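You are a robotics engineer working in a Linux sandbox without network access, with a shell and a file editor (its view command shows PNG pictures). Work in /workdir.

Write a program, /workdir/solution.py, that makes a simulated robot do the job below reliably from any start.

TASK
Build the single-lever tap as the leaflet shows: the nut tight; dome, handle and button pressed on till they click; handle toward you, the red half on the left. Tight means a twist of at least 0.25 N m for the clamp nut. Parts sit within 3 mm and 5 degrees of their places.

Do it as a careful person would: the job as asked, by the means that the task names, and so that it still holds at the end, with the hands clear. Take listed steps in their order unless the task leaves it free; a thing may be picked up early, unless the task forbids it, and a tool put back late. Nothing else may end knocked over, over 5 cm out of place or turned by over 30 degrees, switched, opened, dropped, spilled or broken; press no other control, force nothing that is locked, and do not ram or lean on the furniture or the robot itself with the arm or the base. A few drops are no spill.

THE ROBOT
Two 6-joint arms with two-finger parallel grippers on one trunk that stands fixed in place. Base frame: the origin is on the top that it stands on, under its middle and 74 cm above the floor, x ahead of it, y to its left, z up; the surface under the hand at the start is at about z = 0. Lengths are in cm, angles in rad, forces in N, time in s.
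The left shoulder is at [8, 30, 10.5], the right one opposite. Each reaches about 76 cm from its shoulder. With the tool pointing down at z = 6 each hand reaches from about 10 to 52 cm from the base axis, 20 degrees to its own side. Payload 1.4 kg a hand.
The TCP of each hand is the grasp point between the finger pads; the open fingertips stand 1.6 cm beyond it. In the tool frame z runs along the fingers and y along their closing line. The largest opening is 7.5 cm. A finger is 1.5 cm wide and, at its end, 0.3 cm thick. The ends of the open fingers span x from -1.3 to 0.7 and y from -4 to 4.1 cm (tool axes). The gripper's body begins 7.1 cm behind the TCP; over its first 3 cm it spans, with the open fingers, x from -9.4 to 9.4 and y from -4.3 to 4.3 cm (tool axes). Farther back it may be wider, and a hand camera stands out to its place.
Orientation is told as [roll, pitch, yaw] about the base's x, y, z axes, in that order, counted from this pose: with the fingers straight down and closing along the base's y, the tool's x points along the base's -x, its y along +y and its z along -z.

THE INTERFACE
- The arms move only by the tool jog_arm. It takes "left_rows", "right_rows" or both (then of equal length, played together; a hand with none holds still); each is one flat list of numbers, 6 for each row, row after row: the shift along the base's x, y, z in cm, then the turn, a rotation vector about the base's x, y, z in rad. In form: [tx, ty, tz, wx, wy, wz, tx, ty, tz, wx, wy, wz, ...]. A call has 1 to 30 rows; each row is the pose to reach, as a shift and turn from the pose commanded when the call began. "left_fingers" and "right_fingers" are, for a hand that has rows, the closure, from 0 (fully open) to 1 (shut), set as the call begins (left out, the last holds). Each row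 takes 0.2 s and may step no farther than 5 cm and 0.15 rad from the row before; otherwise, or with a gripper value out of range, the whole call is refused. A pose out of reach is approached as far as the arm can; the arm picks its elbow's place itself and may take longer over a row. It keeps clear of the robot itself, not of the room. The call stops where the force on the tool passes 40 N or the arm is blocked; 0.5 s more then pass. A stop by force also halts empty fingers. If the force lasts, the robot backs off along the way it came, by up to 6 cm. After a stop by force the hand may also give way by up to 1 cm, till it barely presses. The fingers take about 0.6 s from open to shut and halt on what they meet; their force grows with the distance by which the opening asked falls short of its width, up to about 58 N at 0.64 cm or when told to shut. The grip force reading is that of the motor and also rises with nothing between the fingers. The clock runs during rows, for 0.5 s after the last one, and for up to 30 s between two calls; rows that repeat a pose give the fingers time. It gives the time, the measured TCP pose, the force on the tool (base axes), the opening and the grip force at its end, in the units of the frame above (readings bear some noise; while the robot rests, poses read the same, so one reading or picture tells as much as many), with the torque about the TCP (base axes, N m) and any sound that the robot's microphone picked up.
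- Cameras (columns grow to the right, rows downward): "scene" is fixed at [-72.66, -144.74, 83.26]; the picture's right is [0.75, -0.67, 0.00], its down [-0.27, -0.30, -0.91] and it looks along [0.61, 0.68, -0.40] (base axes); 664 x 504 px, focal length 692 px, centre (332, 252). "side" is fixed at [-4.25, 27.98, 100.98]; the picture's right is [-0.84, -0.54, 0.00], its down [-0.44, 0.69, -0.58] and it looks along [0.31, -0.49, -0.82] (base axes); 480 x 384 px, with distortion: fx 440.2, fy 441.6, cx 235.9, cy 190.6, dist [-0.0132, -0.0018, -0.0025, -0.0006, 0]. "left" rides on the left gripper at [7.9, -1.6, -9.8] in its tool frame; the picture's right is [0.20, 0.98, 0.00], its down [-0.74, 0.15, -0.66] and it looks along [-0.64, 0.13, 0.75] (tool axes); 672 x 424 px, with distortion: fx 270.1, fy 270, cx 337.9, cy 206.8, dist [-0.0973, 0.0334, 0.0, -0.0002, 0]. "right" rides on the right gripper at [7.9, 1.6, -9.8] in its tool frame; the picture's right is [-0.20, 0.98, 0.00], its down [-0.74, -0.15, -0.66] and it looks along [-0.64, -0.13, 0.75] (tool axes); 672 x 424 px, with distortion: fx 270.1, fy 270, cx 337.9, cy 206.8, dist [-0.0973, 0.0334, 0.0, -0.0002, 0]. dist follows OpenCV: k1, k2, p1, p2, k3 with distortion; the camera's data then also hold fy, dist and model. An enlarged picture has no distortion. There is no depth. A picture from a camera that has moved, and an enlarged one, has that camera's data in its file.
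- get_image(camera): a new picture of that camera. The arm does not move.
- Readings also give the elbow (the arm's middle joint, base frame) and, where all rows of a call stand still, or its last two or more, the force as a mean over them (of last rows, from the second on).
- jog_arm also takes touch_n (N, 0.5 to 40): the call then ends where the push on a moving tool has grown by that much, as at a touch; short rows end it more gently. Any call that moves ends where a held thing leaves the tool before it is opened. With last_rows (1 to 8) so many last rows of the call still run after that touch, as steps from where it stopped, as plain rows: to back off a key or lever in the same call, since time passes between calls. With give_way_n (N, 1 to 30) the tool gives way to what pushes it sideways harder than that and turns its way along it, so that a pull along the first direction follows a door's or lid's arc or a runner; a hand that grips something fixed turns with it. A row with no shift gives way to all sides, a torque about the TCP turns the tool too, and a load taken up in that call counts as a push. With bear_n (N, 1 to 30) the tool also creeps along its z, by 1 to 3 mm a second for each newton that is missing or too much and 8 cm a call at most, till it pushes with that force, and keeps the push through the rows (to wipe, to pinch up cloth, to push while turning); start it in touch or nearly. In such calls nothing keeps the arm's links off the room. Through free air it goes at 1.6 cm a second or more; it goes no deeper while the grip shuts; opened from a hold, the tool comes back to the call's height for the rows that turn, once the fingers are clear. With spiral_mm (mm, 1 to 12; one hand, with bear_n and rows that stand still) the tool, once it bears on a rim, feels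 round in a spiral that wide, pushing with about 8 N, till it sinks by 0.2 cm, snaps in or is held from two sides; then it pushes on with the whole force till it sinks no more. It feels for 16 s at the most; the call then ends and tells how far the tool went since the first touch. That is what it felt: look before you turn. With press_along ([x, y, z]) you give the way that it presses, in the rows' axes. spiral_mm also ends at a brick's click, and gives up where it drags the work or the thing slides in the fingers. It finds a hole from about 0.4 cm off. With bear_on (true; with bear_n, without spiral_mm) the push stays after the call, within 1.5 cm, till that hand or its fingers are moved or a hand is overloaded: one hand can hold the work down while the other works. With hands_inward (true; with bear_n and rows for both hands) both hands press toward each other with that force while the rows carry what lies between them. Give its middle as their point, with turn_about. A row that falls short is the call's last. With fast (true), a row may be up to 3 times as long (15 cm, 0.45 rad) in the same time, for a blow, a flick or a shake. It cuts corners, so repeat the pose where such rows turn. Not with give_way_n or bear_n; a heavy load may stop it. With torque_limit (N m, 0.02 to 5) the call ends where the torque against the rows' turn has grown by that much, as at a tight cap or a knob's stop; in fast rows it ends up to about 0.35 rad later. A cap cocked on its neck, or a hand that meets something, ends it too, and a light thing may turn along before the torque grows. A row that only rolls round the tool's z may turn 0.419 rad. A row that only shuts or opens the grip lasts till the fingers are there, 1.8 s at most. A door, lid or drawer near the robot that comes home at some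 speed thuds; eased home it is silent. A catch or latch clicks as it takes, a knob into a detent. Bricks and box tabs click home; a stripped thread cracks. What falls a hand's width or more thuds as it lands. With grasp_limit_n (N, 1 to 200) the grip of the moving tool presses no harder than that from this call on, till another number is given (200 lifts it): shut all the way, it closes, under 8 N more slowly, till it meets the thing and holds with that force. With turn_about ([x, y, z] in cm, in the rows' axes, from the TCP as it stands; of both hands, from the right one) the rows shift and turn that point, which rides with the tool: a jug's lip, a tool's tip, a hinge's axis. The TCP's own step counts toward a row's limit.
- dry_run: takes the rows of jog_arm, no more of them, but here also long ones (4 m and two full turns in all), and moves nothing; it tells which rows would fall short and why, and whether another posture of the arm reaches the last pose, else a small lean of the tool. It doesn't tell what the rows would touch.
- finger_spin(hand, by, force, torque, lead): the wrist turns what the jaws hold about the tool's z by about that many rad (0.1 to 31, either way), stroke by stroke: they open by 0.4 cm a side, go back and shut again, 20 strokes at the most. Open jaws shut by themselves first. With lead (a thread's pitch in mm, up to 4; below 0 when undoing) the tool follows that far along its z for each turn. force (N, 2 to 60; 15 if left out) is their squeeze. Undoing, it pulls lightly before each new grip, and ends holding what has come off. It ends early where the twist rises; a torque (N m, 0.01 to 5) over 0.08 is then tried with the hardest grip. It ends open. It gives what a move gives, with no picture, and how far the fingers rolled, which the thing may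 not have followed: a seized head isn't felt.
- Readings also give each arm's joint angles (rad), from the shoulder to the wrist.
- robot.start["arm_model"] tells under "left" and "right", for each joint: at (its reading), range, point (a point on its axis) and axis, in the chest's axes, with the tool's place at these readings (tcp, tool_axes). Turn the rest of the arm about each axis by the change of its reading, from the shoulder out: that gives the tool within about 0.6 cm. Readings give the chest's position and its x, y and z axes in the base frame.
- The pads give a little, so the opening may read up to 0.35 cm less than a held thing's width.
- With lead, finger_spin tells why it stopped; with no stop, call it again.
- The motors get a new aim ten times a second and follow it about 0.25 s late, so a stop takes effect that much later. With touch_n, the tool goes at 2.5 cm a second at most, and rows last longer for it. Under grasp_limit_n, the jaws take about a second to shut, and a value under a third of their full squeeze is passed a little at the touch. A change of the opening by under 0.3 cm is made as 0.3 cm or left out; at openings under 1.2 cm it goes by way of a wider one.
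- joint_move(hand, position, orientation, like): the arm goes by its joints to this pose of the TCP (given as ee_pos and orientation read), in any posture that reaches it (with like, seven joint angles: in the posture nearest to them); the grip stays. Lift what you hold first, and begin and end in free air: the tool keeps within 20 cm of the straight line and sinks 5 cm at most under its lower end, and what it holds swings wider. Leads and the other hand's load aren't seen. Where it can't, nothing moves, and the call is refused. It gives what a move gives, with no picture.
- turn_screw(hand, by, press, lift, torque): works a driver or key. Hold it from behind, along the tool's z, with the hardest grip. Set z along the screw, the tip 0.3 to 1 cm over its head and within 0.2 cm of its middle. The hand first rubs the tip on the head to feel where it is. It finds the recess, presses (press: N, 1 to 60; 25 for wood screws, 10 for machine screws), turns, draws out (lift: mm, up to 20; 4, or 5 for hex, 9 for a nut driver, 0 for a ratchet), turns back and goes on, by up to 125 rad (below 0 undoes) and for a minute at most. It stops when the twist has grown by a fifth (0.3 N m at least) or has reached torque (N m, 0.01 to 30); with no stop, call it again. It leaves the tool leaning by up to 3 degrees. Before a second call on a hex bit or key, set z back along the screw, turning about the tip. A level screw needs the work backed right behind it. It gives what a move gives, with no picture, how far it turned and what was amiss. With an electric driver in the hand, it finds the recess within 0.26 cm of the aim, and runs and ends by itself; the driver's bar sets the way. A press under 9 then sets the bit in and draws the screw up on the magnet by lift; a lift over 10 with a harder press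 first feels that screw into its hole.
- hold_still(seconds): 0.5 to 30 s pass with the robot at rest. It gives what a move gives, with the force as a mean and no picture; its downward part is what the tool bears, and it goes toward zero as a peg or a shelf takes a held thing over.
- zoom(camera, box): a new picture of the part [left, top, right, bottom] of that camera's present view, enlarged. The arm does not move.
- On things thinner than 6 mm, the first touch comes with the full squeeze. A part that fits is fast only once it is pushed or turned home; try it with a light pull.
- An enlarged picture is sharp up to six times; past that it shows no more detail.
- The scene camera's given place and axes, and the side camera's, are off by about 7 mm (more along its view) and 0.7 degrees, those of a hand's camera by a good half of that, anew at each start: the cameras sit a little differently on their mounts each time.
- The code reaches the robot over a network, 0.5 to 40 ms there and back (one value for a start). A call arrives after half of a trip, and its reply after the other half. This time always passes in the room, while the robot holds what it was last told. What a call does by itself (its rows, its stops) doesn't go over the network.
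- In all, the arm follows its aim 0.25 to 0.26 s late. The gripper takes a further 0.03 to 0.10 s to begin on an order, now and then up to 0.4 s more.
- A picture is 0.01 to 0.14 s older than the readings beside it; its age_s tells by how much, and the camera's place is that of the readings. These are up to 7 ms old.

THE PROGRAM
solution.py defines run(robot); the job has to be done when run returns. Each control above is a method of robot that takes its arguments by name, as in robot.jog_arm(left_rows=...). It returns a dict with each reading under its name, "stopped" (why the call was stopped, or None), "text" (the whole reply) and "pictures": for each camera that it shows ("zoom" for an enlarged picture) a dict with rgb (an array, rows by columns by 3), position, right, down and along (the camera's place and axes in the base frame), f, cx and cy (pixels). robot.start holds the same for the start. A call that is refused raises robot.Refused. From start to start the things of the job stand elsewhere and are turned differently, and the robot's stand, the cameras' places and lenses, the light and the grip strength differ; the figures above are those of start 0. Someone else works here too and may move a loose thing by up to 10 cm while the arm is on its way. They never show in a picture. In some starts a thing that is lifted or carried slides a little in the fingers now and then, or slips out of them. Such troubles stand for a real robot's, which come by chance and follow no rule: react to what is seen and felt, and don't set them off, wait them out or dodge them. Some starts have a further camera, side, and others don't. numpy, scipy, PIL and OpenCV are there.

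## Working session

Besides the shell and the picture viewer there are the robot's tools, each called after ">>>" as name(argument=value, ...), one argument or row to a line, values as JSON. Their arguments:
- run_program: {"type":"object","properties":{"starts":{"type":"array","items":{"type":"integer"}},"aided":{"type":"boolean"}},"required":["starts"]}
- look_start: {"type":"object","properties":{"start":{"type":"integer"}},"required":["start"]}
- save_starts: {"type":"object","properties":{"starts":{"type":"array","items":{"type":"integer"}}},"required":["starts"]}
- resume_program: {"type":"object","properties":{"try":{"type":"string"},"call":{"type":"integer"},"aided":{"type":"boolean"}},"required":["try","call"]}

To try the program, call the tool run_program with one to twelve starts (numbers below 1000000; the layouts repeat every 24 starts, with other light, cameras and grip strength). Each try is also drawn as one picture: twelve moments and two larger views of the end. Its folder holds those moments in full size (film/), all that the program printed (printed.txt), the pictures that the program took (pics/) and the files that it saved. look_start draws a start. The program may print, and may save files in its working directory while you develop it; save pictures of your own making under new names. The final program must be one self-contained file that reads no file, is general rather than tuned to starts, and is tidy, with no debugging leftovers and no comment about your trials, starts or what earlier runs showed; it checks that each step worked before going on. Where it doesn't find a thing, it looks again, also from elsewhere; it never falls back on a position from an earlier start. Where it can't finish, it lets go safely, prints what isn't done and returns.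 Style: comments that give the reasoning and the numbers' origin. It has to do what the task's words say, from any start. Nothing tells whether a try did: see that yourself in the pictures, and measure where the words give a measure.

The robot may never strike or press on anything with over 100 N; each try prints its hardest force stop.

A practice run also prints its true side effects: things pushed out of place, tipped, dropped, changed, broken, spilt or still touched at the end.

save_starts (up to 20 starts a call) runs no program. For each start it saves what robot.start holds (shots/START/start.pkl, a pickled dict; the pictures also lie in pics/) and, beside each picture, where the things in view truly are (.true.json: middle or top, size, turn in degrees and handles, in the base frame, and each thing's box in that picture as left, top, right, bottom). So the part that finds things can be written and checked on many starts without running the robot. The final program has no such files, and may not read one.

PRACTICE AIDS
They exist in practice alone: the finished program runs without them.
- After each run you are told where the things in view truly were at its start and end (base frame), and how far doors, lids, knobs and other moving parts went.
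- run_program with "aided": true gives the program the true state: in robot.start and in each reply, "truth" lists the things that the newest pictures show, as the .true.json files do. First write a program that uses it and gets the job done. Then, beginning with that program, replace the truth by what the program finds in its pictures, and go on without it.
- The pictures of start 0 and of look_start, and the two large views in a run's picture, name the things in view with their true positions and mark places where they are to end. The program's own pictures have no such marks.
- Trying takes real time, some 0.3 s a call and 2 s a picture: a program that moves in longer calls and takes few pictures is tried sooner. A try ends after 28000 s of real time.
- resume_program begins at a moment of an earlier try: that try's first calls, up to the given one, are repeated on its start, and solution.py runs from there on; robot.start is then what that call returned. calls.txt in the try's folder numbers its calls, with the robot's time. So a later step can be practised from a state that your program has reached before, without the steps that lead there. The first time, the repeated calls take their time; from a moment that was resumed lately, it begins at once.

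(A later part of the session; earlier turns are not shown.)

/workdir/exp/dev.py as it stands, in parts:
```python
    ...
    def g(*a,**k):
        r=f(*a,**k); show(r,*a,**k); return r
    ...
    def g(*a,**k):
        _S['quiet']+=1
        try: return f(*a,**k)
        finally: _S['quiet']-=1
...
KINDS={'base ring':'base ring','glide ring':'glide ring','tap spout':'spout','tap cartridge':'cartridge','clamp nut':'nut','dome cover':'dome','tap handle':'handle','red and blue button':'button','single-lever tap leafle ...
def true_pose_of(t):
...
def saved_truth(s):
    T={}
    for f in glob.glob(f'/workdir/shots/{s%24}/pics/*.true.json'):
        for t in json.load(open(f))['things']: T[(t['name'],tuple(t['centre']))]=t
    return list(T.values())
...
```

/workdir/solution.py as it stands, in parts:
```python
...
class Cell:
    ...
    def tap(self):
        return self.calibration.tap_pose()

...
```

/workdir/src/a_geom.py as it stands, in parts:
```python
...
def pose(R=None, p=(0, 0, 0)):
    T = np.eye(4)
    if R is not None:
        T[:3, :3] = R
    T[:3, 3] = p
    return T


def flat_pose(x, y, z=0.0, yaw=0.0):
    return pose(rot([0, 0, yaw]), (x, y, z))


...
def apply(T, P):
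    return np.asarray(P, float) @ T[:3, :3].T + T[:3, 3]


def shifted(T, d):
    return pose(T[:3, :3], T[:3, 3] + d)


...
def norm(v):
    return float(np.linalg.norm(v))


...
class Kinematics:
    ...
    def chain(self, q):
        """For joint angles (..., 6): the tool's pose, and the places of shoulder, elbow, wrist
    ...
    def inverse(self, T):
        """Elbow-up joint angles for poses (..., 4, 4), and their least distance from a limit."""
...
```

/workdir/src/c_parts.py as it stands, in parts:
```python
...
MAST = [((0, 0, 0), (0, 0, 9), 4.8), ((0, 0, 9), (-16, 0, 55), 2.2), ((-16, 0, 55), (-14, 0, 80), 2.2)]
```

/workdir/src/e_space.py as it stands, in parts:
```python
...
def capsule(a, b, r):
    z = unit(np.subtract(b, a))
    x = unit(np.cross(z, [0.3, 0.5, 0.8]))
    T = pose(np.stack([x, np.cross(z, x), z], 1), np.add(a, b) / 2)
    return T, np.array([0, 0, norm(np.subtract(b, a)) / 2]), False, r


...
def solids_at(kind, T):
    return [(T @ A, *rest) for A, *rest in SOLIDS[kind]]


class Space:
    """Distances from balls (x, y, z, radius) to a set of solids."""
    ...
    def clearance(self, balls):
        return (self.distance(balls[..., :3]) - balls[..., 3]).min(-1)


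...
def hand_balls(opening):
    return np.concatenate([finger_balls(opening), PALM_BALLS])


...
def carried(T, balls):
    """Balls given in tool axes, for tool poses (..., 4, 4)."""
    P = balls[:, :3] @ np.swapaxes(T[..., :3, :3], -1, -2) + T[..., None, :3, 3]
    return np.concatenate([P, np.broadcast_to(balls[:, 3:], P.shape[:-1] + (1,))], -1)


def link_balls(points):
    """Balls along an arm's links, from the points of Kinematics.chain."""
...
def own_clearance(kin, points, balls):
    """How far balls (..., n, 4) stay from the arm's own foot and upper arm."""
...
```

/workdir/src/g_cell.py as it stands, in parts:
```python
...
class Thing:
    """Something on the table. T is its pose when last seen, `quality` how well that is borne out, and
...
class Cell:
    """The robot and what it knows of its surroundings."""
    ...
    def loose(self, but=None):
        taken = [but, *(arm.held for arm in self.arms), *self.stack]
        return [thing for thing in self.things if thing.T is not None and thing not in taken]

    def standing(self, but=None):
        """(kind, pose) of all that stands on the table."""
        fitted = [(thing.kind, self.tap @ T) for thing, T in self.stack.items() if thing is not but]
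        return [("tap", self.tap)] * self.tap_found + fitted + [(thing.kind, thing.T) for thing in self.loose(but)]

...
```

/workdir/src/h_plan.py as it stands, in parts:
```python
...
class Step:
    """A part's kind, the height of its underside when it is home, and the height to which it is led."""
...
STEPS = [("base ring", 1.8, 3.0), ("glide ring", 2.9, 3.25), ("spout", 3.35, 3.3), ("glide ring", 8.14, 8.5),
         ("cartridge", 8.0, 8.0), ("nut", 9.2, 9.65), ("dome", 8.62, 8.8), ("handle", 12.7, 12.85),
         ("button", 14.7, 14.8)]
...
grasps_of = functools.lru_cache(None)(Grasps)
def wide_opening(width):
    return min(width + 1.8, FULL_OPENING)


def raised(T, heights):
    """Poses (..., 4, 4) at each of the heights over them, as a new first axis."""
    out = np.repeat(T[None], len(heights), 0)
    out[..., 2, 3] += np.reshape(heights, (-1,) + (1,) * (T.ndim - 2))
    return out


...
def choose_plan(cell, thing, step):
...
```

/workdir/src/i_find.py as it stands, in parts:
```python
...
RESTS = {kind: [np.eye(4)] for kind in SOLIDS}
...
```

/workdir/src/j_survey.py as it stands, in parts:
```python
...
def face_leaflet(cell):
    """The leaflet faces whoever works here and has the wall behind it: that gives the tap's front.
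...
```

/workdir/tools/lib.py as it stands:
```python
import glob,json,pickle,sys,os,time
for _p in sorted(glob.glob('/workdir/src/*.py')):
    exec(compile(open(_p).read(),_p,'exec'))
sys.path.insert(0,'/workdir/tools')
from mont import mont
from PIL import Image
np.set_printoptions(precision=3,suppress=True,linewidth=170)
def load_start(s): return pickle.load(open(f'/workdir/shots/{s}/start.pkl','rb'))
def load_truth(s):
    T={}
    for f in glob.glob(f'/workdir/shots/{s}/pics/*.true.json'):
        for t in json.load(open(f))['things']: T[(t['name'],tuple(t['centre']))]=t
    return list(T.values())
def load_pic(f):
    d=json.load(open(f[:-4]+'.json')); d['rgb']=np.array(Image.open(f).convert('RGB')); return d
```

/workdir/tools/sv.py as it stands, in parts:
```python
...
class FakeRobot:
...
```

```bash
cd /workdir; cat > tools/plans.py <<'EOF'
import sys,re; sys.path.insert(0,'/workdir/tools')
from sv import *
TAPS=json.load(open('/workdir/tools/taps.json'))
def make(s):
    cell=Cell(FakeRobot(load_start(s))); cell.things=[]
    for t in saved_truth(s):
        th=Thing(KINDS[t['name']]); th.T=true_pose_of(t); th.quality=1; cell.things.append(th)
        if th.kind=='spout' and t['tilt']>60:
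            R=flat_pose(0,0,0,math.radians(t['yaw']))@RESTS['spout'][2]; th.T=shifted(R,(np.array(t['centre'])-apply(R,(7.6,0,4.5)))*(1,1,0))
    cell.calibration.x[-3:]=TAPS[str(s)]; cell.tap_found=True; face_leaflet(cell)
    return cell
if __name__=='__main__':
  for s in map(int,sys.argv[1:]):
    cell=make(s); out=[]; t0=time.time()
    for row in STEPS:
        step=Step(*row); L=[t for t in cell.loose() if t.kind==step.kind]
        th=min(L,key=lambda t:norm(t.T[:2,3]-cell.tap[:2,3])); txt=step.kind[:4]+':'
        for k in range(4):
            try: p=choose_plan(cell,th,step)
            except Setback as e: txt+='NONE'; break
            txt+='%s%.1f(%.2f)'%(p.arm.name[0],p.cost,math.asin(-p.grasp[2,0]))
            if p.final: break
            th.T=p.target; txt+='>[%d,%d]'%tuple(p.target[:2,3])
        cell.stack[th]=pose(p=(0,0,step.seat)); out.append(txt)
    print(s,'%.0fs'%(time.time()-t0),' '.join(out),flush=True)
EOF
(python tools/plans.py $(seq 0 11) > /tmp/a.txt 2>&1 &  python tools/plans.py $(seq 12 23) > /tmp/b.txt 2>&1; wait); cat /tmp/a.txt /tmp/b.txt
```

```text
0 4s base:r1.2(0.36) glid:r1.5(0.36) spou:NONE glid:r2.0(0.72) cart:r4.0(0.72)>[27,-1]r1.7(0.36) nut:r1.6(0.36) dome:r1.2(0.36) hand:r1.5(0.36) butt:r5.8(0.60)>[28,-2]r2.4(0.36)
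1 4s base:l1.3(0.36) glid:l1.6(0.36) spou:l1.3(0.48) glid:l1.5(0.36) cart:r2.0(0.72) nut:l1.4(0.48) dome:l1.2(0.36) hand:l2.2(0.24) butt:l6.0(-0.00)>[18,4]l2.4(0.36)
2 6s base:l1.3(0.36) glid:l1.4(0.36) spou:l3.4(0.60)>[28,32]l1.2(0.36) glid:l1.5(0.48) cart:r3.5(0.36)>[13,-8]l1.5(0.60) nut:l1.3(0.48) dome:l1.3(0.24) hand:l1.4(0.36) butt:r5.3(0.36)>[32,4]l2.4(0.36)
3 3s base:l1.1(0.36) glid:l1.5(0.36) spou:l3.3(0.60)>[38,34]l1.1(0.36) glid:l1.7(0.60) cart:l3.6(0.36)>[13,4]l1.6(0.36) nut:l1.3(0.48) dome:l7.4(-0.30)>[38,38]l1.2(0.36) hand:l1.2(0.36) butt:l2.4(0.36)
4 2s base:l1.3(0.36) glid:l1.4(0.36) spou:NONE glid:l1.5(0.48) cart:l3.7(0.48)>[13,4]l1.6(0.36) nut:l1.4(0.36) dome:l1.2(0.36) hand:l1.6(0.36) butt:l2.6(0.36)
5 1s base:r1.1(0.36) glid:l1.6(0.36) spou:NONE glid:l2.7(0.24) cart:r1.6(0.36) nut:r1.4(0.48) dome:r1.3(0.36) hand:l1.8(0.48) butt:r2.4(0.36)
6 5s base:l1.2(0.24) glid:l1.4(0.36) spou:l3.6(0.48)>[27,-3]l1.1(0.36) glid:l1.4(0.36) cart:l1.4(0.36) nut:l2.0(0.24) dome:l1.2(0.36) hand:l1.4(0.36) butt:l5.1(0.72)
7 1s base:r1.4(0.36) glid:r1.4(0.36) spou:r1.1(0.36) glid:r1.8(0.36) cart:r1.3(0.36) nut:r1.3(0.48) dome:r5.6(0.82) hand:r1.5(0.36) butt:r3.2(0.36)
8 1s base:l1.2(0.36) glid:l1.4(0.36) spou:NONE glid:l1.4(0.36) cart:l2.1(0.24) nut:l1.4(0.36) dome:l1.3(0.24) hand:l2.4(0.12) butt:l2.4(0.36)
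9 1s base:l1.2(0.36) glid:l1.4(0.36) spou:l1.5(0.48) glid:l1.4(0.36) cart:l4.9(0.82) nut:l1.4(0.48) dome:l1.2(0.36) hand:l3.1(0.12) butt:l2.5(0.36)
10 1s base:l1.3(0.36) glid:l1.5(0.36) spou:l1.2(0.48) glid:l1.5(0.36) cart:r2.0(0.36) nut:r1.4(0.48) dome:r1.3(0.36) hand:r2.3(0.36) butt:r2.4(0.36)
11 1s base:l1.6(0.60) glid:r1.4(0.36) spou:l3.6(0.60)>[-2,-16]r1.5(0.36) glid:l1.8(0.60) cart:NONE nut:r2.0(0.36) dome:r1.2(0.36) hand:r1.5(0.36) butt:r2.5(0.36)
12 1s base:l1.2(0.36) glid:l1.5(0.36) spou:NONE glid:l1.7(0.48) cart:l1.4(0.48) nut:l1.4(0.48) dome:l2.7(0.12) hand:l1.6(0.24) butt:l2.9(0.60)
13 1s base:r1.2(0.48) glid:l1.5(0.36) spou:l1.4(0.48) glid:l1.5(0.36) cart:NONE nut:r1.5(0.48) dome:r1.4(0.36) hand:r1.7(0.36) butt:r2.9(0.36)
14 6s base:l1.2(0.48) glid:l1.7(0.48) spou:NONE glid:l3.9(0.60) cart:r2.9(-0.15) nut:r1.4(0.48) dome:r1.2(0.36) hand:r4.0(0.36)>[30,-38]r1.4(0.24) butt:r4.9(0.48)
15 2s base:r1.1(0.36) glid:l1.8(0.60) spou:NONE glid:l2.0(0.60) cart:r1.5(0.48) nut:r1.3(0.48) dome:r1.2(0.36) hand:r4.7(-0.00)>[31,-36]r1.3(0.36) butt:r2.3(0.36)
16 4s base:r1.2(0.36) glid:l1.6(0.48) spou:l1.2(0.48) glid:l1.8(0.36) cart:r3.6(0.48)>[42,-36]r1.4(0.48) nut:r1.5(0.48) dome:r1.4(0.36) hand:r4.2(0.36)>[40,-29]r1.5(0.36) butt:r3.6(0.36)
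17 1s base:l1.2(0.36) glid:l1.4(0.36) spou:l1.0(0.36) glid:l1.5(0.36) cart:l1.3(0.36) nut:l1.5(0.36) dome:l1.3(0.24) hand:l1.2(0.36) butt:l2.3(0.36)
18 3s base:r1.7(0.36) glid:l2.2(0.72) spou:l3.2(0.36)>[15,-14]r1.4(0.36) glid:NONE cart:l3.9(0.48)>[16,-4]r1.7(0.48) nut:r1.5(0.60) dome:r2.1(0.48) hand:r3.5(0.60) butt:l4.3(0.72)
19 1s base:l1.2(0.24) glid:l1.5(0.36) spou:l1.2(0.36) glid:l1.5(0.36) cart:l1.4(0.36) nut:l1.4(0.48) dome:r3.8(0.72) hand:NONE butt:l4.0(0.48)
20 2s base:l1.3(0.24) glid:l1.4(0.36) spou:l1.7(0.72) glid:l1.5(0.36) cart:l3.6(0.48)>[17,-4]l1.6(0.36) nut:l1.6(0.36) dome:l2.0(0.48) hand:l2.4(0.24) butt:l2.4(0.36)
21 6s base:l1.2(0.36) glid:l1.7(0.24) spou:l1.3(0.48) glid:l1.6(0.36) cart:l4.1(-0.15)>[18,3]l1.3(0.36) nut:r4.0(0.60)>[38,-10]l1.4(0.48) dome:r3.7(0.24)>[32,-6]l1.2(0.36) hand:NONE butt:l6.0(-0.15)>[12,8]l2.4(0.36)
22 1s base:l1.1(0.36) glid:l1.5(0.36) spou:l2.5(0.72) glid:l1.5(0.48) cart:l1.5(0.24) nut:l1.6(0.36) dome:l1.2(0.24) hand:l1.3(0.36) butt:l3.4(0.48)
23 1s base:r1.2(0.36) glid:l1.6(0.36) spou:l1.4(0.48) glid:l3.6(-0.30) cart:r1.4(0.48) nut:r1.5(0.48) dome:r1.3(0.36) hand:r2.4(0.36) butt:r3.3(0.48)
```

```bash
cd /workdir; cat > /tmp/t9.py <<'EOF'
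import sys; sys.path.insert(0,'/workdir/tools')
from plans import *
def why(s,kind,idx=0):
    cell=make(s); th=[t for t in cell.loose() if t.kind==kind][idx]; g=grasps_of(kind); print('==',s,kind,th.T[:3,3],'tap',cell.tap[:2,3])
    for arm in cell.arms:
        T=th.T@g.G; q,m=arm.kin.inverse(raised(T,(0,1.5,5))); ok=m.min(0)>.06
        print(arm.name,'r',round(norm(th.T[:2,3]-arm.kin.base)),'ik ok',ok.sum(),'best margin',m.min(0).max().round(2))
        if not ok.any(): continue
        names=[(k,Space(solids_at(k,A))) for k,A in cell.standing()]+[('wall',Space(cell.walls)),('mast',Space([capsule(a,b,r+1.5) for a,b,r in MAST]))]
        rows=[]
        for i in np.flatnonzero(ok):
            Tq,pts=arm.kin.chain(q[:,i]); hb=carried(Tq,hand_balls(wide_opening(g.width[i]))); lb=link_balls(pts)
            c={k:round(float(sp.clearance(hb).min()),2) for k,sp in names}|{k+'/L':round(float(sp.clearance(lb).min()),2) for k,sp in names}
            c['table']=round(float((hb[...,2]-hb[...,3]).min()+.25),2); c['own']=round(float(own_clearance(arm.kin,pts,hb).min()),2)
            w=sorted(c.items(),key=lambda kv:kv[1])[:2]; rows.append((w[0][1],i,g.style[i],round(math.asin(-g.G[i][2,0]),2),w,q[0,i].round(2).tolist()))
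        for r in sorted(rows,reverse=True)[:3]: print('   ',r)
if __name__=='__main__':
    for s,k in ((11,'cartridge'),(13,'cartridge'),(19,'handle'),(21,'handle'),(0,'spout'),(14,'spout')): why(s,k)
    why(18,'glide ring',0); why(18,'glide ring',1)
EOF
python /tmp/t9.py
```

```text
== 11 cartridge [ 24.1 -11.1   0. ] tap [ 36.92 -14.47]
left r 45 ik ok 55 best margin 1.11
    (0.9, np.int64(129), np.int64(9), 0.82, [('cartridge', 0.9), ('table', 2.9)], [1.38, 0.74, 1.23, 1.23, 2.39, 1.65])
    (0.9, np.int64(128), np.int64(9), 0.82, [('cartridge', 0.9), ('table', 2.9)], [1.38, 0.55, 1.54, 0.82, 2.37, 1.26])
    (0.9, np.int64(127), np.int64(9), 0.82, [('cartridge', 0.9), ('table', 2.9)], [1.35, 0.41, 1.79, 0.47, 2.27, 0.9])
right r 26 ik ok 92 best margin 0.68
    (0.9, np.int64(131), np.int64(9), 0.82, [('cartridge', 0.9), ('tap', 1.42)], [0.42, 0.04, 2.22, 0.98, 0.76, -1.7])
    (0.9, np.int64(130), np.int64(9), 0.82, [('cartridge', 0.9), ('nut', 1.68)], [0.98, -0.55, 2.72, 0.21, 1.91, 0.34])
    (0.9, np.int64(129), np.int64(9), 0.82, [('cartridge', 0.9), ('table', 2.9)], [1.1, -0.43, 2.64, 0.32, 2.16, 0.67])
== 13 cartridge [22.8 -5.7  0. ] tap [35.83 -5.51]
left r 39 ik ok 60 best margin 0.98
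    (0.9, np.int64(130), np.int64(9), 0.82, [('cartridge', 0.9), ('dome', 2.77)], [1.25, 0.06, 2.29, 0.04, 1.92, 0.34])
    (0.9, np.int64(129), np.int64(9), 0.82, [('cartridge', 0.9), ('table', 2.9)], [1.17, 0.02, 2.34, -0.03, 1.67, 0.09])
    (0.9, np.int64(128), np.int64(9), 0.82, [('cartridge', 0.9), ('table', 2.9)], [1.08, 0.03, 2.33, -0.02, 1.41, -0.15])
right r 30 ik ok 73 best margin 0.76
    (0.9, np.int64(133), np.int64(9), 0.82, [('cartridge', 0.9), ('dome', 1.66)], [0.79, -0.36, 2.62, 0.13, 1.19, -0.38])
    (0.9, np.int64(132), np.int64(9), 0.82, [('cartridge', 0.9), ('dome', 1.11)], [0.92, -0.41, 2.67, 0.07, 1.46, -0.1])
    (0.9, np.int64(131), np.int64(9), 0.82, [('cartridge', 0.9), ('dome', 0.92)], [1.05, -0.4, 2.66, 0.08, 1.75, 0.17])
== 19 handle [44.738 13.304  0.   ] tap [37.36 14.38]
left r 42 ik ok 69 best margin 1.02
    (-0.97, np.int64(51), np.int64(4), 0.24, [('tap', -0.97), ('table', 0.63)], [0.41, 0.57, 1.49, 0.86, 1.47, -0.42])
    (-0.97, np.int64(40), np.int64(3), 0.12, [('tap', -0.97), ('table', 0.62)], [0.35, 0.64, 1.38, 1.09, 1.69, 1.35])
    (-0.97, np.int64(39), np.int64(3), 0.12, [('tap', -0.97), ('table', 0.62)], [0.43, 0.68, 1.31, 1.04, 1.52, -0.41])
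right r 58 ik ok 10 best margin 0.8
    (-1.09, np.int64(84), np.int64(8), 0.72, [('tap', -1.09), ('table', 0.64)], [0.74, 0.92, 1.01, 0.66, 1.09, -0.64])
    (-1.12, np.int64(95), np.int64(9), 0.82, [('tap', -1.12), ('nut', 0.3)], [0.69, 1.01, 0.85, 0.82, 0.87, -0.92])
    (-1.12, np.int64(94), np.int64(9), 0.82, [('tap', -1.12), ('nut', -0.04)], [0.72, 0.85, 1.19, 0.46, 1.02, -0.61])
== 21 handle [52.354 24.1    0.   ] tap [38.13 14.44]
left r 47 ik ok 51 best margin 0.83
    (-0.09, np.int64(72), np.int64(6), 0.48, [('leaflet', -0.09), ('spout', 0.51)], [0.21, 0.72, 1.26, 1.01, 2.03, 1.24])
    (-0.13, np.int64(3), np.int64(0), -0.3, [('leaflet', -0.13), ('spout', 0.15)], [0.33, 0.72, 1.35, 1.02, 1.87, -1.76])
    (-0.17, np.int64(13), np.int64(1), -0.15, [('leaflet', -0.17), ('table', 0.62)], [0.27, 0.73, 1.28, 1.1, 1.72, -1.81])
right r 71 ik ok 0 best margin -0.68
== 0 spout [44.338  7.142  2.75 ] tap [ 36.8 -25.6]
left r 45 ik ok 0 best margin -0.69
right r 53 ik ok 0 best margin -0.75
== 14 spout [49.004 28.309  2.75 ] tap [ 32.52 -11.1 ]
left r 43 ik ok 38 best margin 0.87
    (0.11, np.int64(166), np.int64(-1), -0.28, [('peg board', 0.11), ('spout', 0.18)], [-0.12, 0.15, 2.18, 0.27, 1.19, 0.42])
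    (-0.04, np.int64(150), np.int64(-1), -0.24, [('peg board', -0.04), ('spout', 0.05)], [-0.22, 0.18, 2.26, 0.12, 0.96, 0.43])
    (-0.14, np.int64(167), np.int64(-1), -0.09, [('peg board', -0.14), ('spout', 0.32)], [-0.05, -0.02, 2.5, -0.17, 1.37, 0.55])
right r 72 ik ok 0 best margin -1.04
== 18 glide ring [71.4  8.9  1.6] tap [43.72 -7.37]
left r 69 ik ok 0 best margin -0.49
right r 76 ik ok 0 best margin -1.1
== 18 glide ring [62.6  7.5  1.6] tap [43.72 -7.37]
left r 61 ik ok 16 best margin 0.59
    (0.85, np.int64(464), np.int64(19), 0.82, [('ribbed board', 0.85), ('glide ring', 0.9)], [0.28, 0.89, 1.08, 0.45, 1.14, -0.44])
    (0.73, np.int64(441), np.int64(18), 0.72, [('ribbed board', 0.73), ('glide ring', 0.9)], [0.34, 0.91, 1.0, 0.53, 1.38, -0.22])
    (0.69, np.int64(465), np.int64(19), 0.82, [('ribbed board', 0.69), ('glide ring', 0.9)], [0.33, 0.82, 1.22, 0.31, 1.35, -0.21])
right r 68 ik ok 0 best margin -0.43
```

```bash
cd /workdir; ls; wc -l src/*.py exp/*.py tools/*.py
```

```text
exp
pics
resume.txt
runs
shots
solution.py
src
start0
tools
   169 src/a_geom.py
   121 src/b_mesh.py
   101 src/c_parts.py
   237 src/d_vision.py
   124 src/e_space.py
   226 src/f_arm.py
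   204 src/g_cell.py
   207 src/h_plan.py
   220 src/i_find.py
   232 src/j_survey.py
    70 exp/base0.py
    94 exp/dev.py
    14 exp/e1.py
    21 exp/e2.py
     9 exp/e3.py
    35 exp/e4.py
    88 exp/p1.py
   110 exp/p2.py
    28 exp/p3.py
    23 exp/s1.py
     6 exp/s2.py
     5 tools/build.py
    31 tools/calib.py
    10 tools/exq.py
    18 tools/exs.py
    15 tools/lib.py
    14 tools/mont.py
     6 tools/ov.py
    25 tools/plans.py
    45 tools/shapes0.py
    35 tools/stack.py
    26 tools/sv.py
  2569 total
```

```bash
cd /workdir; cat src/a_geom.py src/b_mesh.py src/c_parts.py
```

```text
import functools
import itertools
import math

import cv2
import numpy as np
from scipy.spatial import cKDTree
from scipy.spatial.transform import Rotation

UP = np.array([0.0, 0.0, 1.0])
# Tool axes with the fingers straight down, as the robot's description gives them.
TOOL_DOWN = np.diag([-1.0, 1.0, -1.0])


# ---------------------------------------------------------------- rigid poses
def rot(v):
    return Rotation.from_rotvec(v).as_matrix()


def rotvec(R):
    return Rotation.from_matrix(R).as_rotvec()


def pose(R=None, p=(0, 0, 0)):
    T = np.eye(4)
    if R is not None:
        T[:3, :3] = R
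    T[:3, 3] = p
    return T


def flat_pose(x, y, z=0.0, yaw=0.0):
    return pose(rot([0, 0, yaw]), (x, y, z))


def inv(T):
    return pose(T[:3, :3].T, -T[:3, :3].T @ T[:3, 3])


def apply(T, P):
    return np.asarray(P, float) @ T[:3, :3].T + T[:3, 3]


def shifted(T, d):
    return pose(T[:3, :3], T[:3, 3] + d)


def unit(v):
    v = np.asarray(v, float)
    return v / (np.linalg.norm(v, axis=-1, keepdims=True) + 1e-12)


def norm(v):
    return float(np.linalg.norm(v))


def wrap(a):
    return (a + math.pi) % (2 * math.pi) - math.pi


def yaw_of(T):
    return math.atan2(T[1, 0] - T[0, 1], T[0, 0] + T[1, 1])


def tool_pose(p, yaw=0.0, lean=0.0):
    """Fingers down, then leant by `lean` so that they point along the heading `yaw`."""
    return pose(rot([0, 0, yaw]) @ rot([0, -lean, 0]) @ TOOL_DOWN, p)


def blend(A, B, t):
    return nudged(A, t * gap(B, A))


def gap(A, B):
    """The shift and the turn that lead from pose B to pose A."""
    return np.r_[A[:3, 3] - B[:3, 3], rotvec(A[:3, :3] @ B[:3, :3].T)]


def nudged(T, d):
    return pose(rot(d[3:]) @ T[:3, :3], T[:3, 3] + d[:3])


def tilt_of(T):
    return math.acos(np.clip(T[2, 2], -1, 1))


# ----------------------------------------------------------------- kinematics
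class Kinematics:
    """Closed-form kinematics of one arm, with lengths taken from robot.start["arm_model"].

    Joints: base turn, shoulder, elbow, wrist pitch, wrist swing, roll. The last two axes
    meet in a point that stays in the arm's upright plane, which gives the closed form.
    """
    JOINTS = [0, 1, 3, 4, 5, 6]

    def __init__(self, model, chest):
        at = np.array(model["at"])[self.JOINTS]
        pts = np.array(model["point"])[self.JOINTS] + chest
        axes = unit(np.array(model["axis"])[self.JOINTS])
        self.limits = np.array(model["range"])[self.JOINTS]
        tool = pose(Rotation.from_matrix(np.array(model["tool_axes"]).T).as_matrix(), np.add(model["tcp"], chest))
        self.base = pts[0, :2]
        self.sign = float(np.sign(axes[0, 2]))
        self.shoulder = np.array([norm(pts[1, :2] - self.base), pts[1, 2]])
        self.upper, self.fore = norm(pts[2] - pts[1]), norm(pts[3] - pts[2])
        fore = pts[3] - pts[2]
        self.fore_bend = at[1] + at[2] - math.atan2(norm(fore[:2]), fore[2])
        wrist = pts[5] + axes[5] * ((pts[4] - pts[5]) @ axes[5])
        self.link = norm(wrist - pts[3])
        self.wrist_in_tool = apply(inv(tool), wrist)

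    def chain(self, q):
        """For joint angles (..., 6): the tool's pose, and the places of shoulder, elbow, wrist
        pitch, wrist centre and the swing motor's far end."""
        q0, q1, q2, q3, q4, q5 = np.moveaxis(np.asarray(q, float), -1, 0)[..., None]
        heading, swing, roll = self.sign * q0, self.sign * (math.pi / 2 - q4), self.sign * q5
        out = np.concatenate([np.cos(heading), np.sin(heading), 0 * heading], -1)

        def ray(angle):
            return np.sin(angle) * out + np.cos(angle) * UP
        shoulder = np.append(self.base, self.shoulder[1]) + self.shoulder[0] * out
        elbow = shoulder + self.upper * ray(q1)
        wrist = elbow + self.fore * ray(q1 + q2 - self.fore_bend)
        link, x0 = ray(q1 + q2 + q3), ray(q1 + q2 + q3 + math.pi / 2)
        centre = wrist + self.link * link
        z = np.cos(swing) * link + np.sin(swing) * np.cross(UP, out)
        x = np.cos(roll) * x0 + np.sin(roll) * np.cross(z, x0)
        T = np.zeros(z.shape[:-1] + (4, 4))
        T[..., :3, :3] = np.stack([x, np.cross(z, x), z], -1)
        T[..., :3, 3], T[..., 3, 3] = centre - T[..., :3, :3] @ self.wrist_in_tool, 1
        return T, np.stack([shoulder, elbow, wrist, centre, centre - 7 * x0], -2)

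    def forward(self, q):
        return self.chain(q)[0]

    def jacobian(self, q):
        """Shift (cm) and turn of the tool for each radian of each joint."""
        T = self.forward(q + 1e-5 * np.eye(7, 6))
        return np.array([gap(A, T[6]) for A in T[:6]]).T / 1e-5

    def weight_torques(self, q):
        """What the arm's own weight (kg, rough figures for an arm of this size) asks of each joint."""
        T, points = self.chain(q + 1e-5 * np.eye(7, 6))
        energy = 0.0981 * (points[:, :4, 2] @ [0.65, 1.15, 0.7, 0.65] + 0.7 * (T[:, 2] @ [-3, 0, -9, 1]))
        return (energy[6] - energy[:6]) / 1e-5

    def inverse(self, T):
        """Elbow-up joint angles for poses (..., 4, 4), and their least distance from a limit."""
        R, s = T[..., :3, :3], self.sign
        w = T[..., :3, 3] + R @ self.wrist_in_tool
        d = w[..., :2] - self.base
        heading = np.arctan2(d[..., 1], d[..., 0])
        out = np.stack([np.cos(heading), np.sin(heading), 0 * heading], -1)
        side = np.stack([-np.sin(heading), np.cos(heading), 0 * heading], -1)
        z = R[..., :, 2]
        swing = np.arcsin(np.clip((z * side).sum(-1), -1, 1))
        pitch = np.arctan2((z * out).sum(-1), z[..., 2]) % (2 * math.pi)
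        r = np.hypot(d[..., 0], d[..., 1]) - self.link * np.sin(pitch) - self.shoulder[0]
        h = w[..., 2] - self.link * np.cos(pitch) - self.shoulder[1]
        c = (r * r + h * h - self.upper ** 2 - self.fore ** 2) / (2 * self.upper * self.fore)
        bend = np.arccos(np.clip(c, -1, 1))
        q1 = np.arctan2(r, h) - np.arctan2(self.fore * np.sin(bend), self.upper + self.fore * np.cos(bend))
        q2 = bend + self.fore_bend
        x0 = np.cos(pitch)[..., None] * out - np.sin(pitch)[..., None] * UP
        roll = np.arctan2((R[..., :, 0] * np.cross(z, x0)).sum(-1), (R[..., :, 0] * x0).sum(-1))
        q = np.stack([s * heading, q1, q2, pitch - q1 - q2, math.pi / 2 - s * swing, s * roll], -1)
        margin = np.minimum(q - self.limits[:, 0], self.limits[:, 1] - q).min(-1)
        # A stretched elbow is a limit too: there the tool can't be moved outward.
        return q, np.minimum(margin, np.where(c < 1, bend - 0.3, 0.7 - c))
# --------------------------------------------------------------------- meshes
# A piece is (vertices, quads, material of each quad). A face of HIDDEN material lies inside
# another piece and gives no edge.
HIDDEN, CHROME, BRASS, WOOD, WHITE, BLUE, RED, YELLOW, BLACK, PAPER = range(10)


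def loft(rings, materials):
    """Skin over closed outlines; they run upward along the outside, anticlockwise."""
    n = len(rings[0])
    materials = np.broadcast_to(materials, (len(rings) - 1,)) if np.ndim(materials) < 2 else materials
    quads, mats = [], []
    for k in range(len(rings) - 1):
        for i in range(n):
            j = (i + 1) % n
            quads.append((k * n + i, k * n + j, k * n + n + j, k * n + n + i))
            mats.append(materials[k][i] if np.ndim(materials) == 2 else materials[k])
    return np.concatenate(rings), np.array(quads), np.array(mats)


def lathe(profile, materials, n=48):
    a = np.arange(n) * 2 * math.pi / n
    return loft([np.stack([max(r, 1e-3) * np.cos(a), max(r, 1e-3) * np.sin(a), 0 * a + z], 1)
                 for r, z in profile], materials)


def washer(inner, outer, height, bevel_in, bevel_out, material, n=48):
    return lathe([(inner, 0), (outer, 0), (outer, height - bevel_out), (outer - bevel_out, height),
                  (inner + bevel_in, height), (inner, height - bevel_in), (inner, 0)], material, n)


def block(lo, hi, material, bevel=0.0):
    def outline(z, inset):
        (x0, y0), (x1, y1) = np.add(lo[:2], inset), np.subtract(hi[:2], inset)
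        b = max(min(bevel, (x1 - x0) / 2, (y1 - y0) / 2), 1e-4)
        if not bevel:
            return np.array([(x0, y0, z), (x1, y0, z), (x1, y1, z), (x0, y1, z)])
        return np.array([(x0 + b, y0, z), (x1 - b, y0, z), (x1, y0 + b, z), (x1, y1 - b, z),
                         (x1 - b, y1, z), (x0 + b, y1, z), (x0, y1 - b, z), (x0, y0 + b, z)])

    def middle(z):
        return outline(z, 0) * [1e-3, 1e-3, 1] + np.append(np.add(lo[:2], hi[:2]) / 2, 0)
    rings = [outline(lo[2], 0), outline(hi[2], 0)]
    if bevel:
        rings = [outline(lo[2], bevel), outline(lo[2] + bevel, 0), outline(hi[2] - bevel, 0),
                 outline(hi[2], bevel)]
    return loft([middle(lo[2])] + rings + [middle(hi[2])], material)


def rounded_bar(x0, x1, half_width, half_height, material):
    """A flat bar along x with well rounded edges, also at its far end."""
    r, quarter = 0.75 * half_height, np.linspace(0, math.pi / 2, 4)

    def section(x, radius):
        return np.array([(x, sy * (half_width - r) + radius * math.cos(a), sz * (half_height - r) + radius * math.sin(a))
                         for k, (sy, sz) in enumerate(((1, 1), (-1, 1), (-1, -1), (1, -1)))
                         for a in quarter + k * math.pi / 2])
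    rings = [section(x0, r)] + [section(x1 - r + r * math.sin(a), r * math.cos(a) + 1e-3) for a in quarter]
    return loft(rings + [rings[-1] * [1, 1e-3, 1e-3]], material)


def pipe(path, radius, material, n=24):
    """Round tube along a path of (x, z) points, closed at its far end."""
    path = np.array(path, float)
    along = unit(np.gradient(path, axis=0))
    steps = unit(np.diff(path, axis=0))
    along[1:-1] = unit(steps[1:] + steps[:-1])
    a = np.arange(n) * 2 * math.pi / n
    rings = [np.array([x, 0, z]) + radius * (np.outer(np.cos(a), [tz, 0, -tx]) + np.outer(np.sin(a), [0, 1, 0]))
             for (x, z), (tx, tz) in zip(path, along)]
    rings.append(rings[-1].mean(0) + 1e-3 * (rings[-1] - rings[-1].mean(0)))
    return loft(rings, material)


def moved(piece, T):
    return apply(T, piece[0]), piece[1], piece[2]


class Shape:
    """A mesh that knows which of its edges show in a picture: outlines, creases, colour borders."""

    def __init__(self, *pieces):
        starts = np.cumsum([0] + [len(p[0]) for p in pieces])
        self.vertices = V = np.concatenate([p[0] for p in pieces])
        self.quads = Q = np.concatenate([p[1] + s for p, s in zip(pieces, starts)])
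        self.material = np.concatenate([p[2] for p in pieces])
        self.main_faces = len(pieces[0][2])
        cross = np.cross(V[Q[:, 2]] - V[Q[:, 0]], V[Q[:, 3]] - V[Q[:, 1]])
        self.normals, self.centres = unit(cross), V[Q].mean(1)
        self.areas = np.linalg.norm(cross, axis=1) / 2
        # Vertices that coincide within one piece are one vertex, so closed profiles close.
        piece_of = np.repeat(np.arange(len(pieces)), np.diff(starts))
        _, same = np.unique(np.c_[piece_of, np.round(V * 1e5)], axis=0, return_inverse=True)
        same, open_edges, edges = same.ravel(), {}, []
        for f, quad in enumerate(Q.tolist()):
            for a, b in zip(quad, quad[1:] + quad[:1]):
                other = open_edges.pop((same[b], same[a]), None)
                if other is None:
                    open_edges[same[a], same[b]] = f
                else:
                    edges.append((a, b, f, other))
        E = np.array(edges)
        E = E[(self.material[E[:, 2:]] != HIDDEN).all(1)]
        self.edges, self.edge_faces = E[:, :2], E[:, 2:]
        bend = (self.normals[E[:, 2]] * self.normals[E[:, 3]]).sum(1)
        self.painted = self.material[E[:, 2]] != self.material[E[:, 3]]
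        self.creased = bend < math.cos(math.radians(35))
        self.middle = (V.min(0) + V.max(0)) / 2
        self.radius = float(np.linalg.norm(V - self.middle, axis=1).max())

    def facing(self, eye):
        return ((eye - self.centres) * self.normals).sum(1) > 0

    def surface_points(self, spacing):
        """Points strewn over the faces, about `spacing` apart, with their faces."""
        total = np.cumsum(self.areas * (self.material != HIDDEN))
        count = max(int(total[-1] / spacing ** 2), 8)
        face = np.searchsorted(total, (np.arange(count) + 0.5) * total[-1] / count)
        # Steps by the plastic number fill a square evenly without any randomness.
        s, t = ((0.5 + np.outer([0.7548777, 0.5698403], np.arange(count))) % 1)[..., None]
        a, b, c, d = self.vertices[self.quads[face]].transpose(1, 0, 2)
        return (a * (1 - s) + b * s) * (1 - t) + (d * (1 - s) + c * s) * t, face
# ---------------------------------------------------------------- the things
# All sizes are measured from enlarged pictures of the parts. Each part has its origin in the
# middle of its underside, z up, and x toward the front of the finished tap.
BOARD_TOP, BODY_TOP, BODY_FLOOR = 1.8, 10.3, 8.0
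SPOUT_PATH = [(2.3, 2.35), (3.0, 2.35), (4.0, 2.36), (15.05, 7.85), (15.46, 7.96), (15.89, 7.94),
              (16.28, 7.77), (16.59, 7.47), (16.78, 7.1), (17.18, 5.71)]
LEVER = pose(rot([0, -0.222, 0]), (0, 0, 1.14))


def shoulder(r, z, width, height, n):
    return [(r - width + width * math.cos(a), z - height + height * math.sin(a))
            for a in np.linspace(0, math.pi / 2, n)]


def pieces_of(kind, n):
    """The pieces of one thing, with n sides to a circle."""
    if kind == "base ring":
        return [washer(2.15, 2.9, 1.1, 0.085, 0.055, CHROME, n)]
    if kind == "glide ring":
        return [washer(2.15, 2.765, 0.41, 0.08, 0.05, WHITE, n)]
    if kind == "spout":
        return [washer(2.17, 2.75, 4.76, 0.1, 0.05, CHROME, n), pipe(SPOUT_PATH, 1.05, CHROME, n // 2)]
    if kind == "cartridge":
        return [lathe([(0, 0), (1.74, 0), (1.74, 3.4), (1.2, 3.4), (1.2, 4.6), (0, 4.6)],
                      [BLUE, BLUE, BLUE, WHITE, WHITE], n),
                block((-0.45, -0.45, 4.4), (0.45, 0.45, 6.0), WHITE, 0.05),
                block((1.6, -0.25, 0.2), (2.01, 0.25, 3.27), YELLOW)]
    if kind == "nut":
        return [lathe([(2.1, 0), (2.37, 0), (2.37, 2.545), (2.315, 2.6), (1.278, 2.6), (1.278, 2.2),
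                       (2.1, 2.2), (2.1, 0)], BRASS, n)]
    if kind == "dome":
        return [lathe([(2.45, 0), (2.75, 0)] + shoulder(2.75, 3.63, 0.78, 0.78, 5)
                      + [(1.35, 3.63), (1.35, 3.2), (2.45, 2.9), (2.45, 0)], CHROME, n)]
    if kind == "handle":
        return [lathe([(0, 0.1), (2.25, 0.1)] + shoulder(2.25, 1.98, 0.29, 0.29, 4)
                      + [(0.4, 1.98), (0.4, 2.45), (0.29, 2.56), (0, 2.56)], CHROME, n),
                moved(rounded_bar(1.5, 8.62, 0.8, 0.3, CHROME), LEVER)]
    if kind == "button":
        # Seen from the front (+x), the left is -y.
        halves = np.where(np.arange(n) < n // 2, BLUE, RED)
        return [lathe([(0, 0), (1, 0), (1, 0.9), (0.9, 1), (0, 1)], np.tile(halves, (4, 1)), n)]
    if kind == "tap":
        profile = [(0, 1.3), (2.1, 1.3), (2.1, BOARD_TOP), (2.1, 3.9), (2.1, 4.1), (2.1, 7.31), (2.1, 7.51),
                   (2.1, BODY_TOP - 0.075), (2.025, BODY_TOP), (1.88, BODY_TOP), (1.79, BODY_TOP - 0.09),
                   (1.79, BODY_FLOOR), (0, BODY_FLOOR)]
        return [lathe(profile, [HIDDEN, WOOD, BRASS, BLACK, BRASS, BLACK] + [BRASS] * 5 + [HIDDEN], n),
                block((-5.5, -7, 0), (5.5, 7, BOARD_TOP), WOOD, 0.1)]
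    if kind == "peg board":
        return [block((-4, -4.5, 0), (18, 4.5, 1.2), WOOD), lathe([(0, 1), (1.9, 1), (1.9, 5.8), (0, 5.8)], WOOD, n)]
    if kind == "ribbed board":
        return [block((-8.5, -3.5, 0), (8.5, 3.5, 0.8), WOOD)] + [
            block((x - 0.4, -3.3, 0.5), (x + 0.4, 3.3, 1.6), WOOD) for x in (-5.7, -3.3, 3.3, 5.7)]
    if kind == "leaflet":
        return [moved(block((-0.3, -21, 0), (0, 21, 29.7), PAPER), pose(rot([0, -0.47, 0]), (0, 0, 0.1)))]
    raise KeyError(kind)


_shapes = {}


def shape_of(kind, n=48):
    if (kind, n) not in _shapes:
        _shapes[kind, n] = Shape(*pieces_of(kind, n))
    return _shapes[kind, n]


# ------------------------------------------------------------ the robot's bulk
# A finger's sections from the tip back, in tool axes: z, x from and to, inner and outer face.
# They are fitted to the fingers' outlines in the hand cameras.
FINGER = [(1.6, -0.36, 0.58, 0.02, 0.27), (1.35, -0.62, 0.65, 0.0, 0.3), (0.0, -1.82, 0.65, 0.01, 0.54),
          (-1.2, -2.89, 0.67, 0.08, 0.75), (-2.6, -4.16, 0.7, 0.17, 1.31), (-4.0, -5.42, 0.71, 0.25, 1.89),
          (-5.4, -7.5, 0.6, 0.32, 2.56), (-6.8, -9.4, 0.6, 0.32, 2.6)]
TIP = FINGER[0][0]


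def finger(opening, side, grow=0.0, count=len(FINGER)):
    rings = []
    for k, (z, x0, x1, inner, outer) in enumerate(FINGER[:count]):
        y0, y1 = sorted((side * (opening / 2 + inner - grow), side * (opening / 2 + outer + grow)))
        z += grow * (k == 0)
        rings.insert(0, np.array([(x0 - grow, y0, z), (x1 + grow, y0, z), (x1 + grow, y1, z), (x0 - grow, y1, z)]))
    ends = [r.mean(0) + 1e-3 * (r - r.mean(0)) for r in (rings[0], rings[-1])]
    return loft([ends[0]] + rings + [ends[1]], [HIDDEN] + [BLACK] * count)


def rod(a, b, radius, n=8):
    z = unit(np.subtract(b, a))
    x = unit(np.cross(z, [0.3, 0.5, 0.8]))
    length = norm(np.subtract(b, a))
    return moved(lathe([(0, 0), (radius, 0), (radius, length), (0, length)], BLACK, n),
                 pose(np.stack([x, np.cross(z, x), z], 1), a))


def hand_pieces(opening, grow=0.0):
    return [finger(opening, 1, grow), finger(opening, -1, grow),
            block((-9.4 - grow, -6.2 - grow, -8.0), (1.6 + grow, 6.2 + grow, -6.5), BLACK),
            rod((-4.4, 0, -9), (-4.4, 0, -20), 3.0 + grow)]


# The camera mast between the arms: foot, then the pole that leans back.
MAST = [((0, 0, 0), (0, 0, 9), 4.8), ((0, 0, 9), (-16, 0, 55), 2.2), ((-16, 0, 55), (-14, 0, 80), 2.2)]
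```

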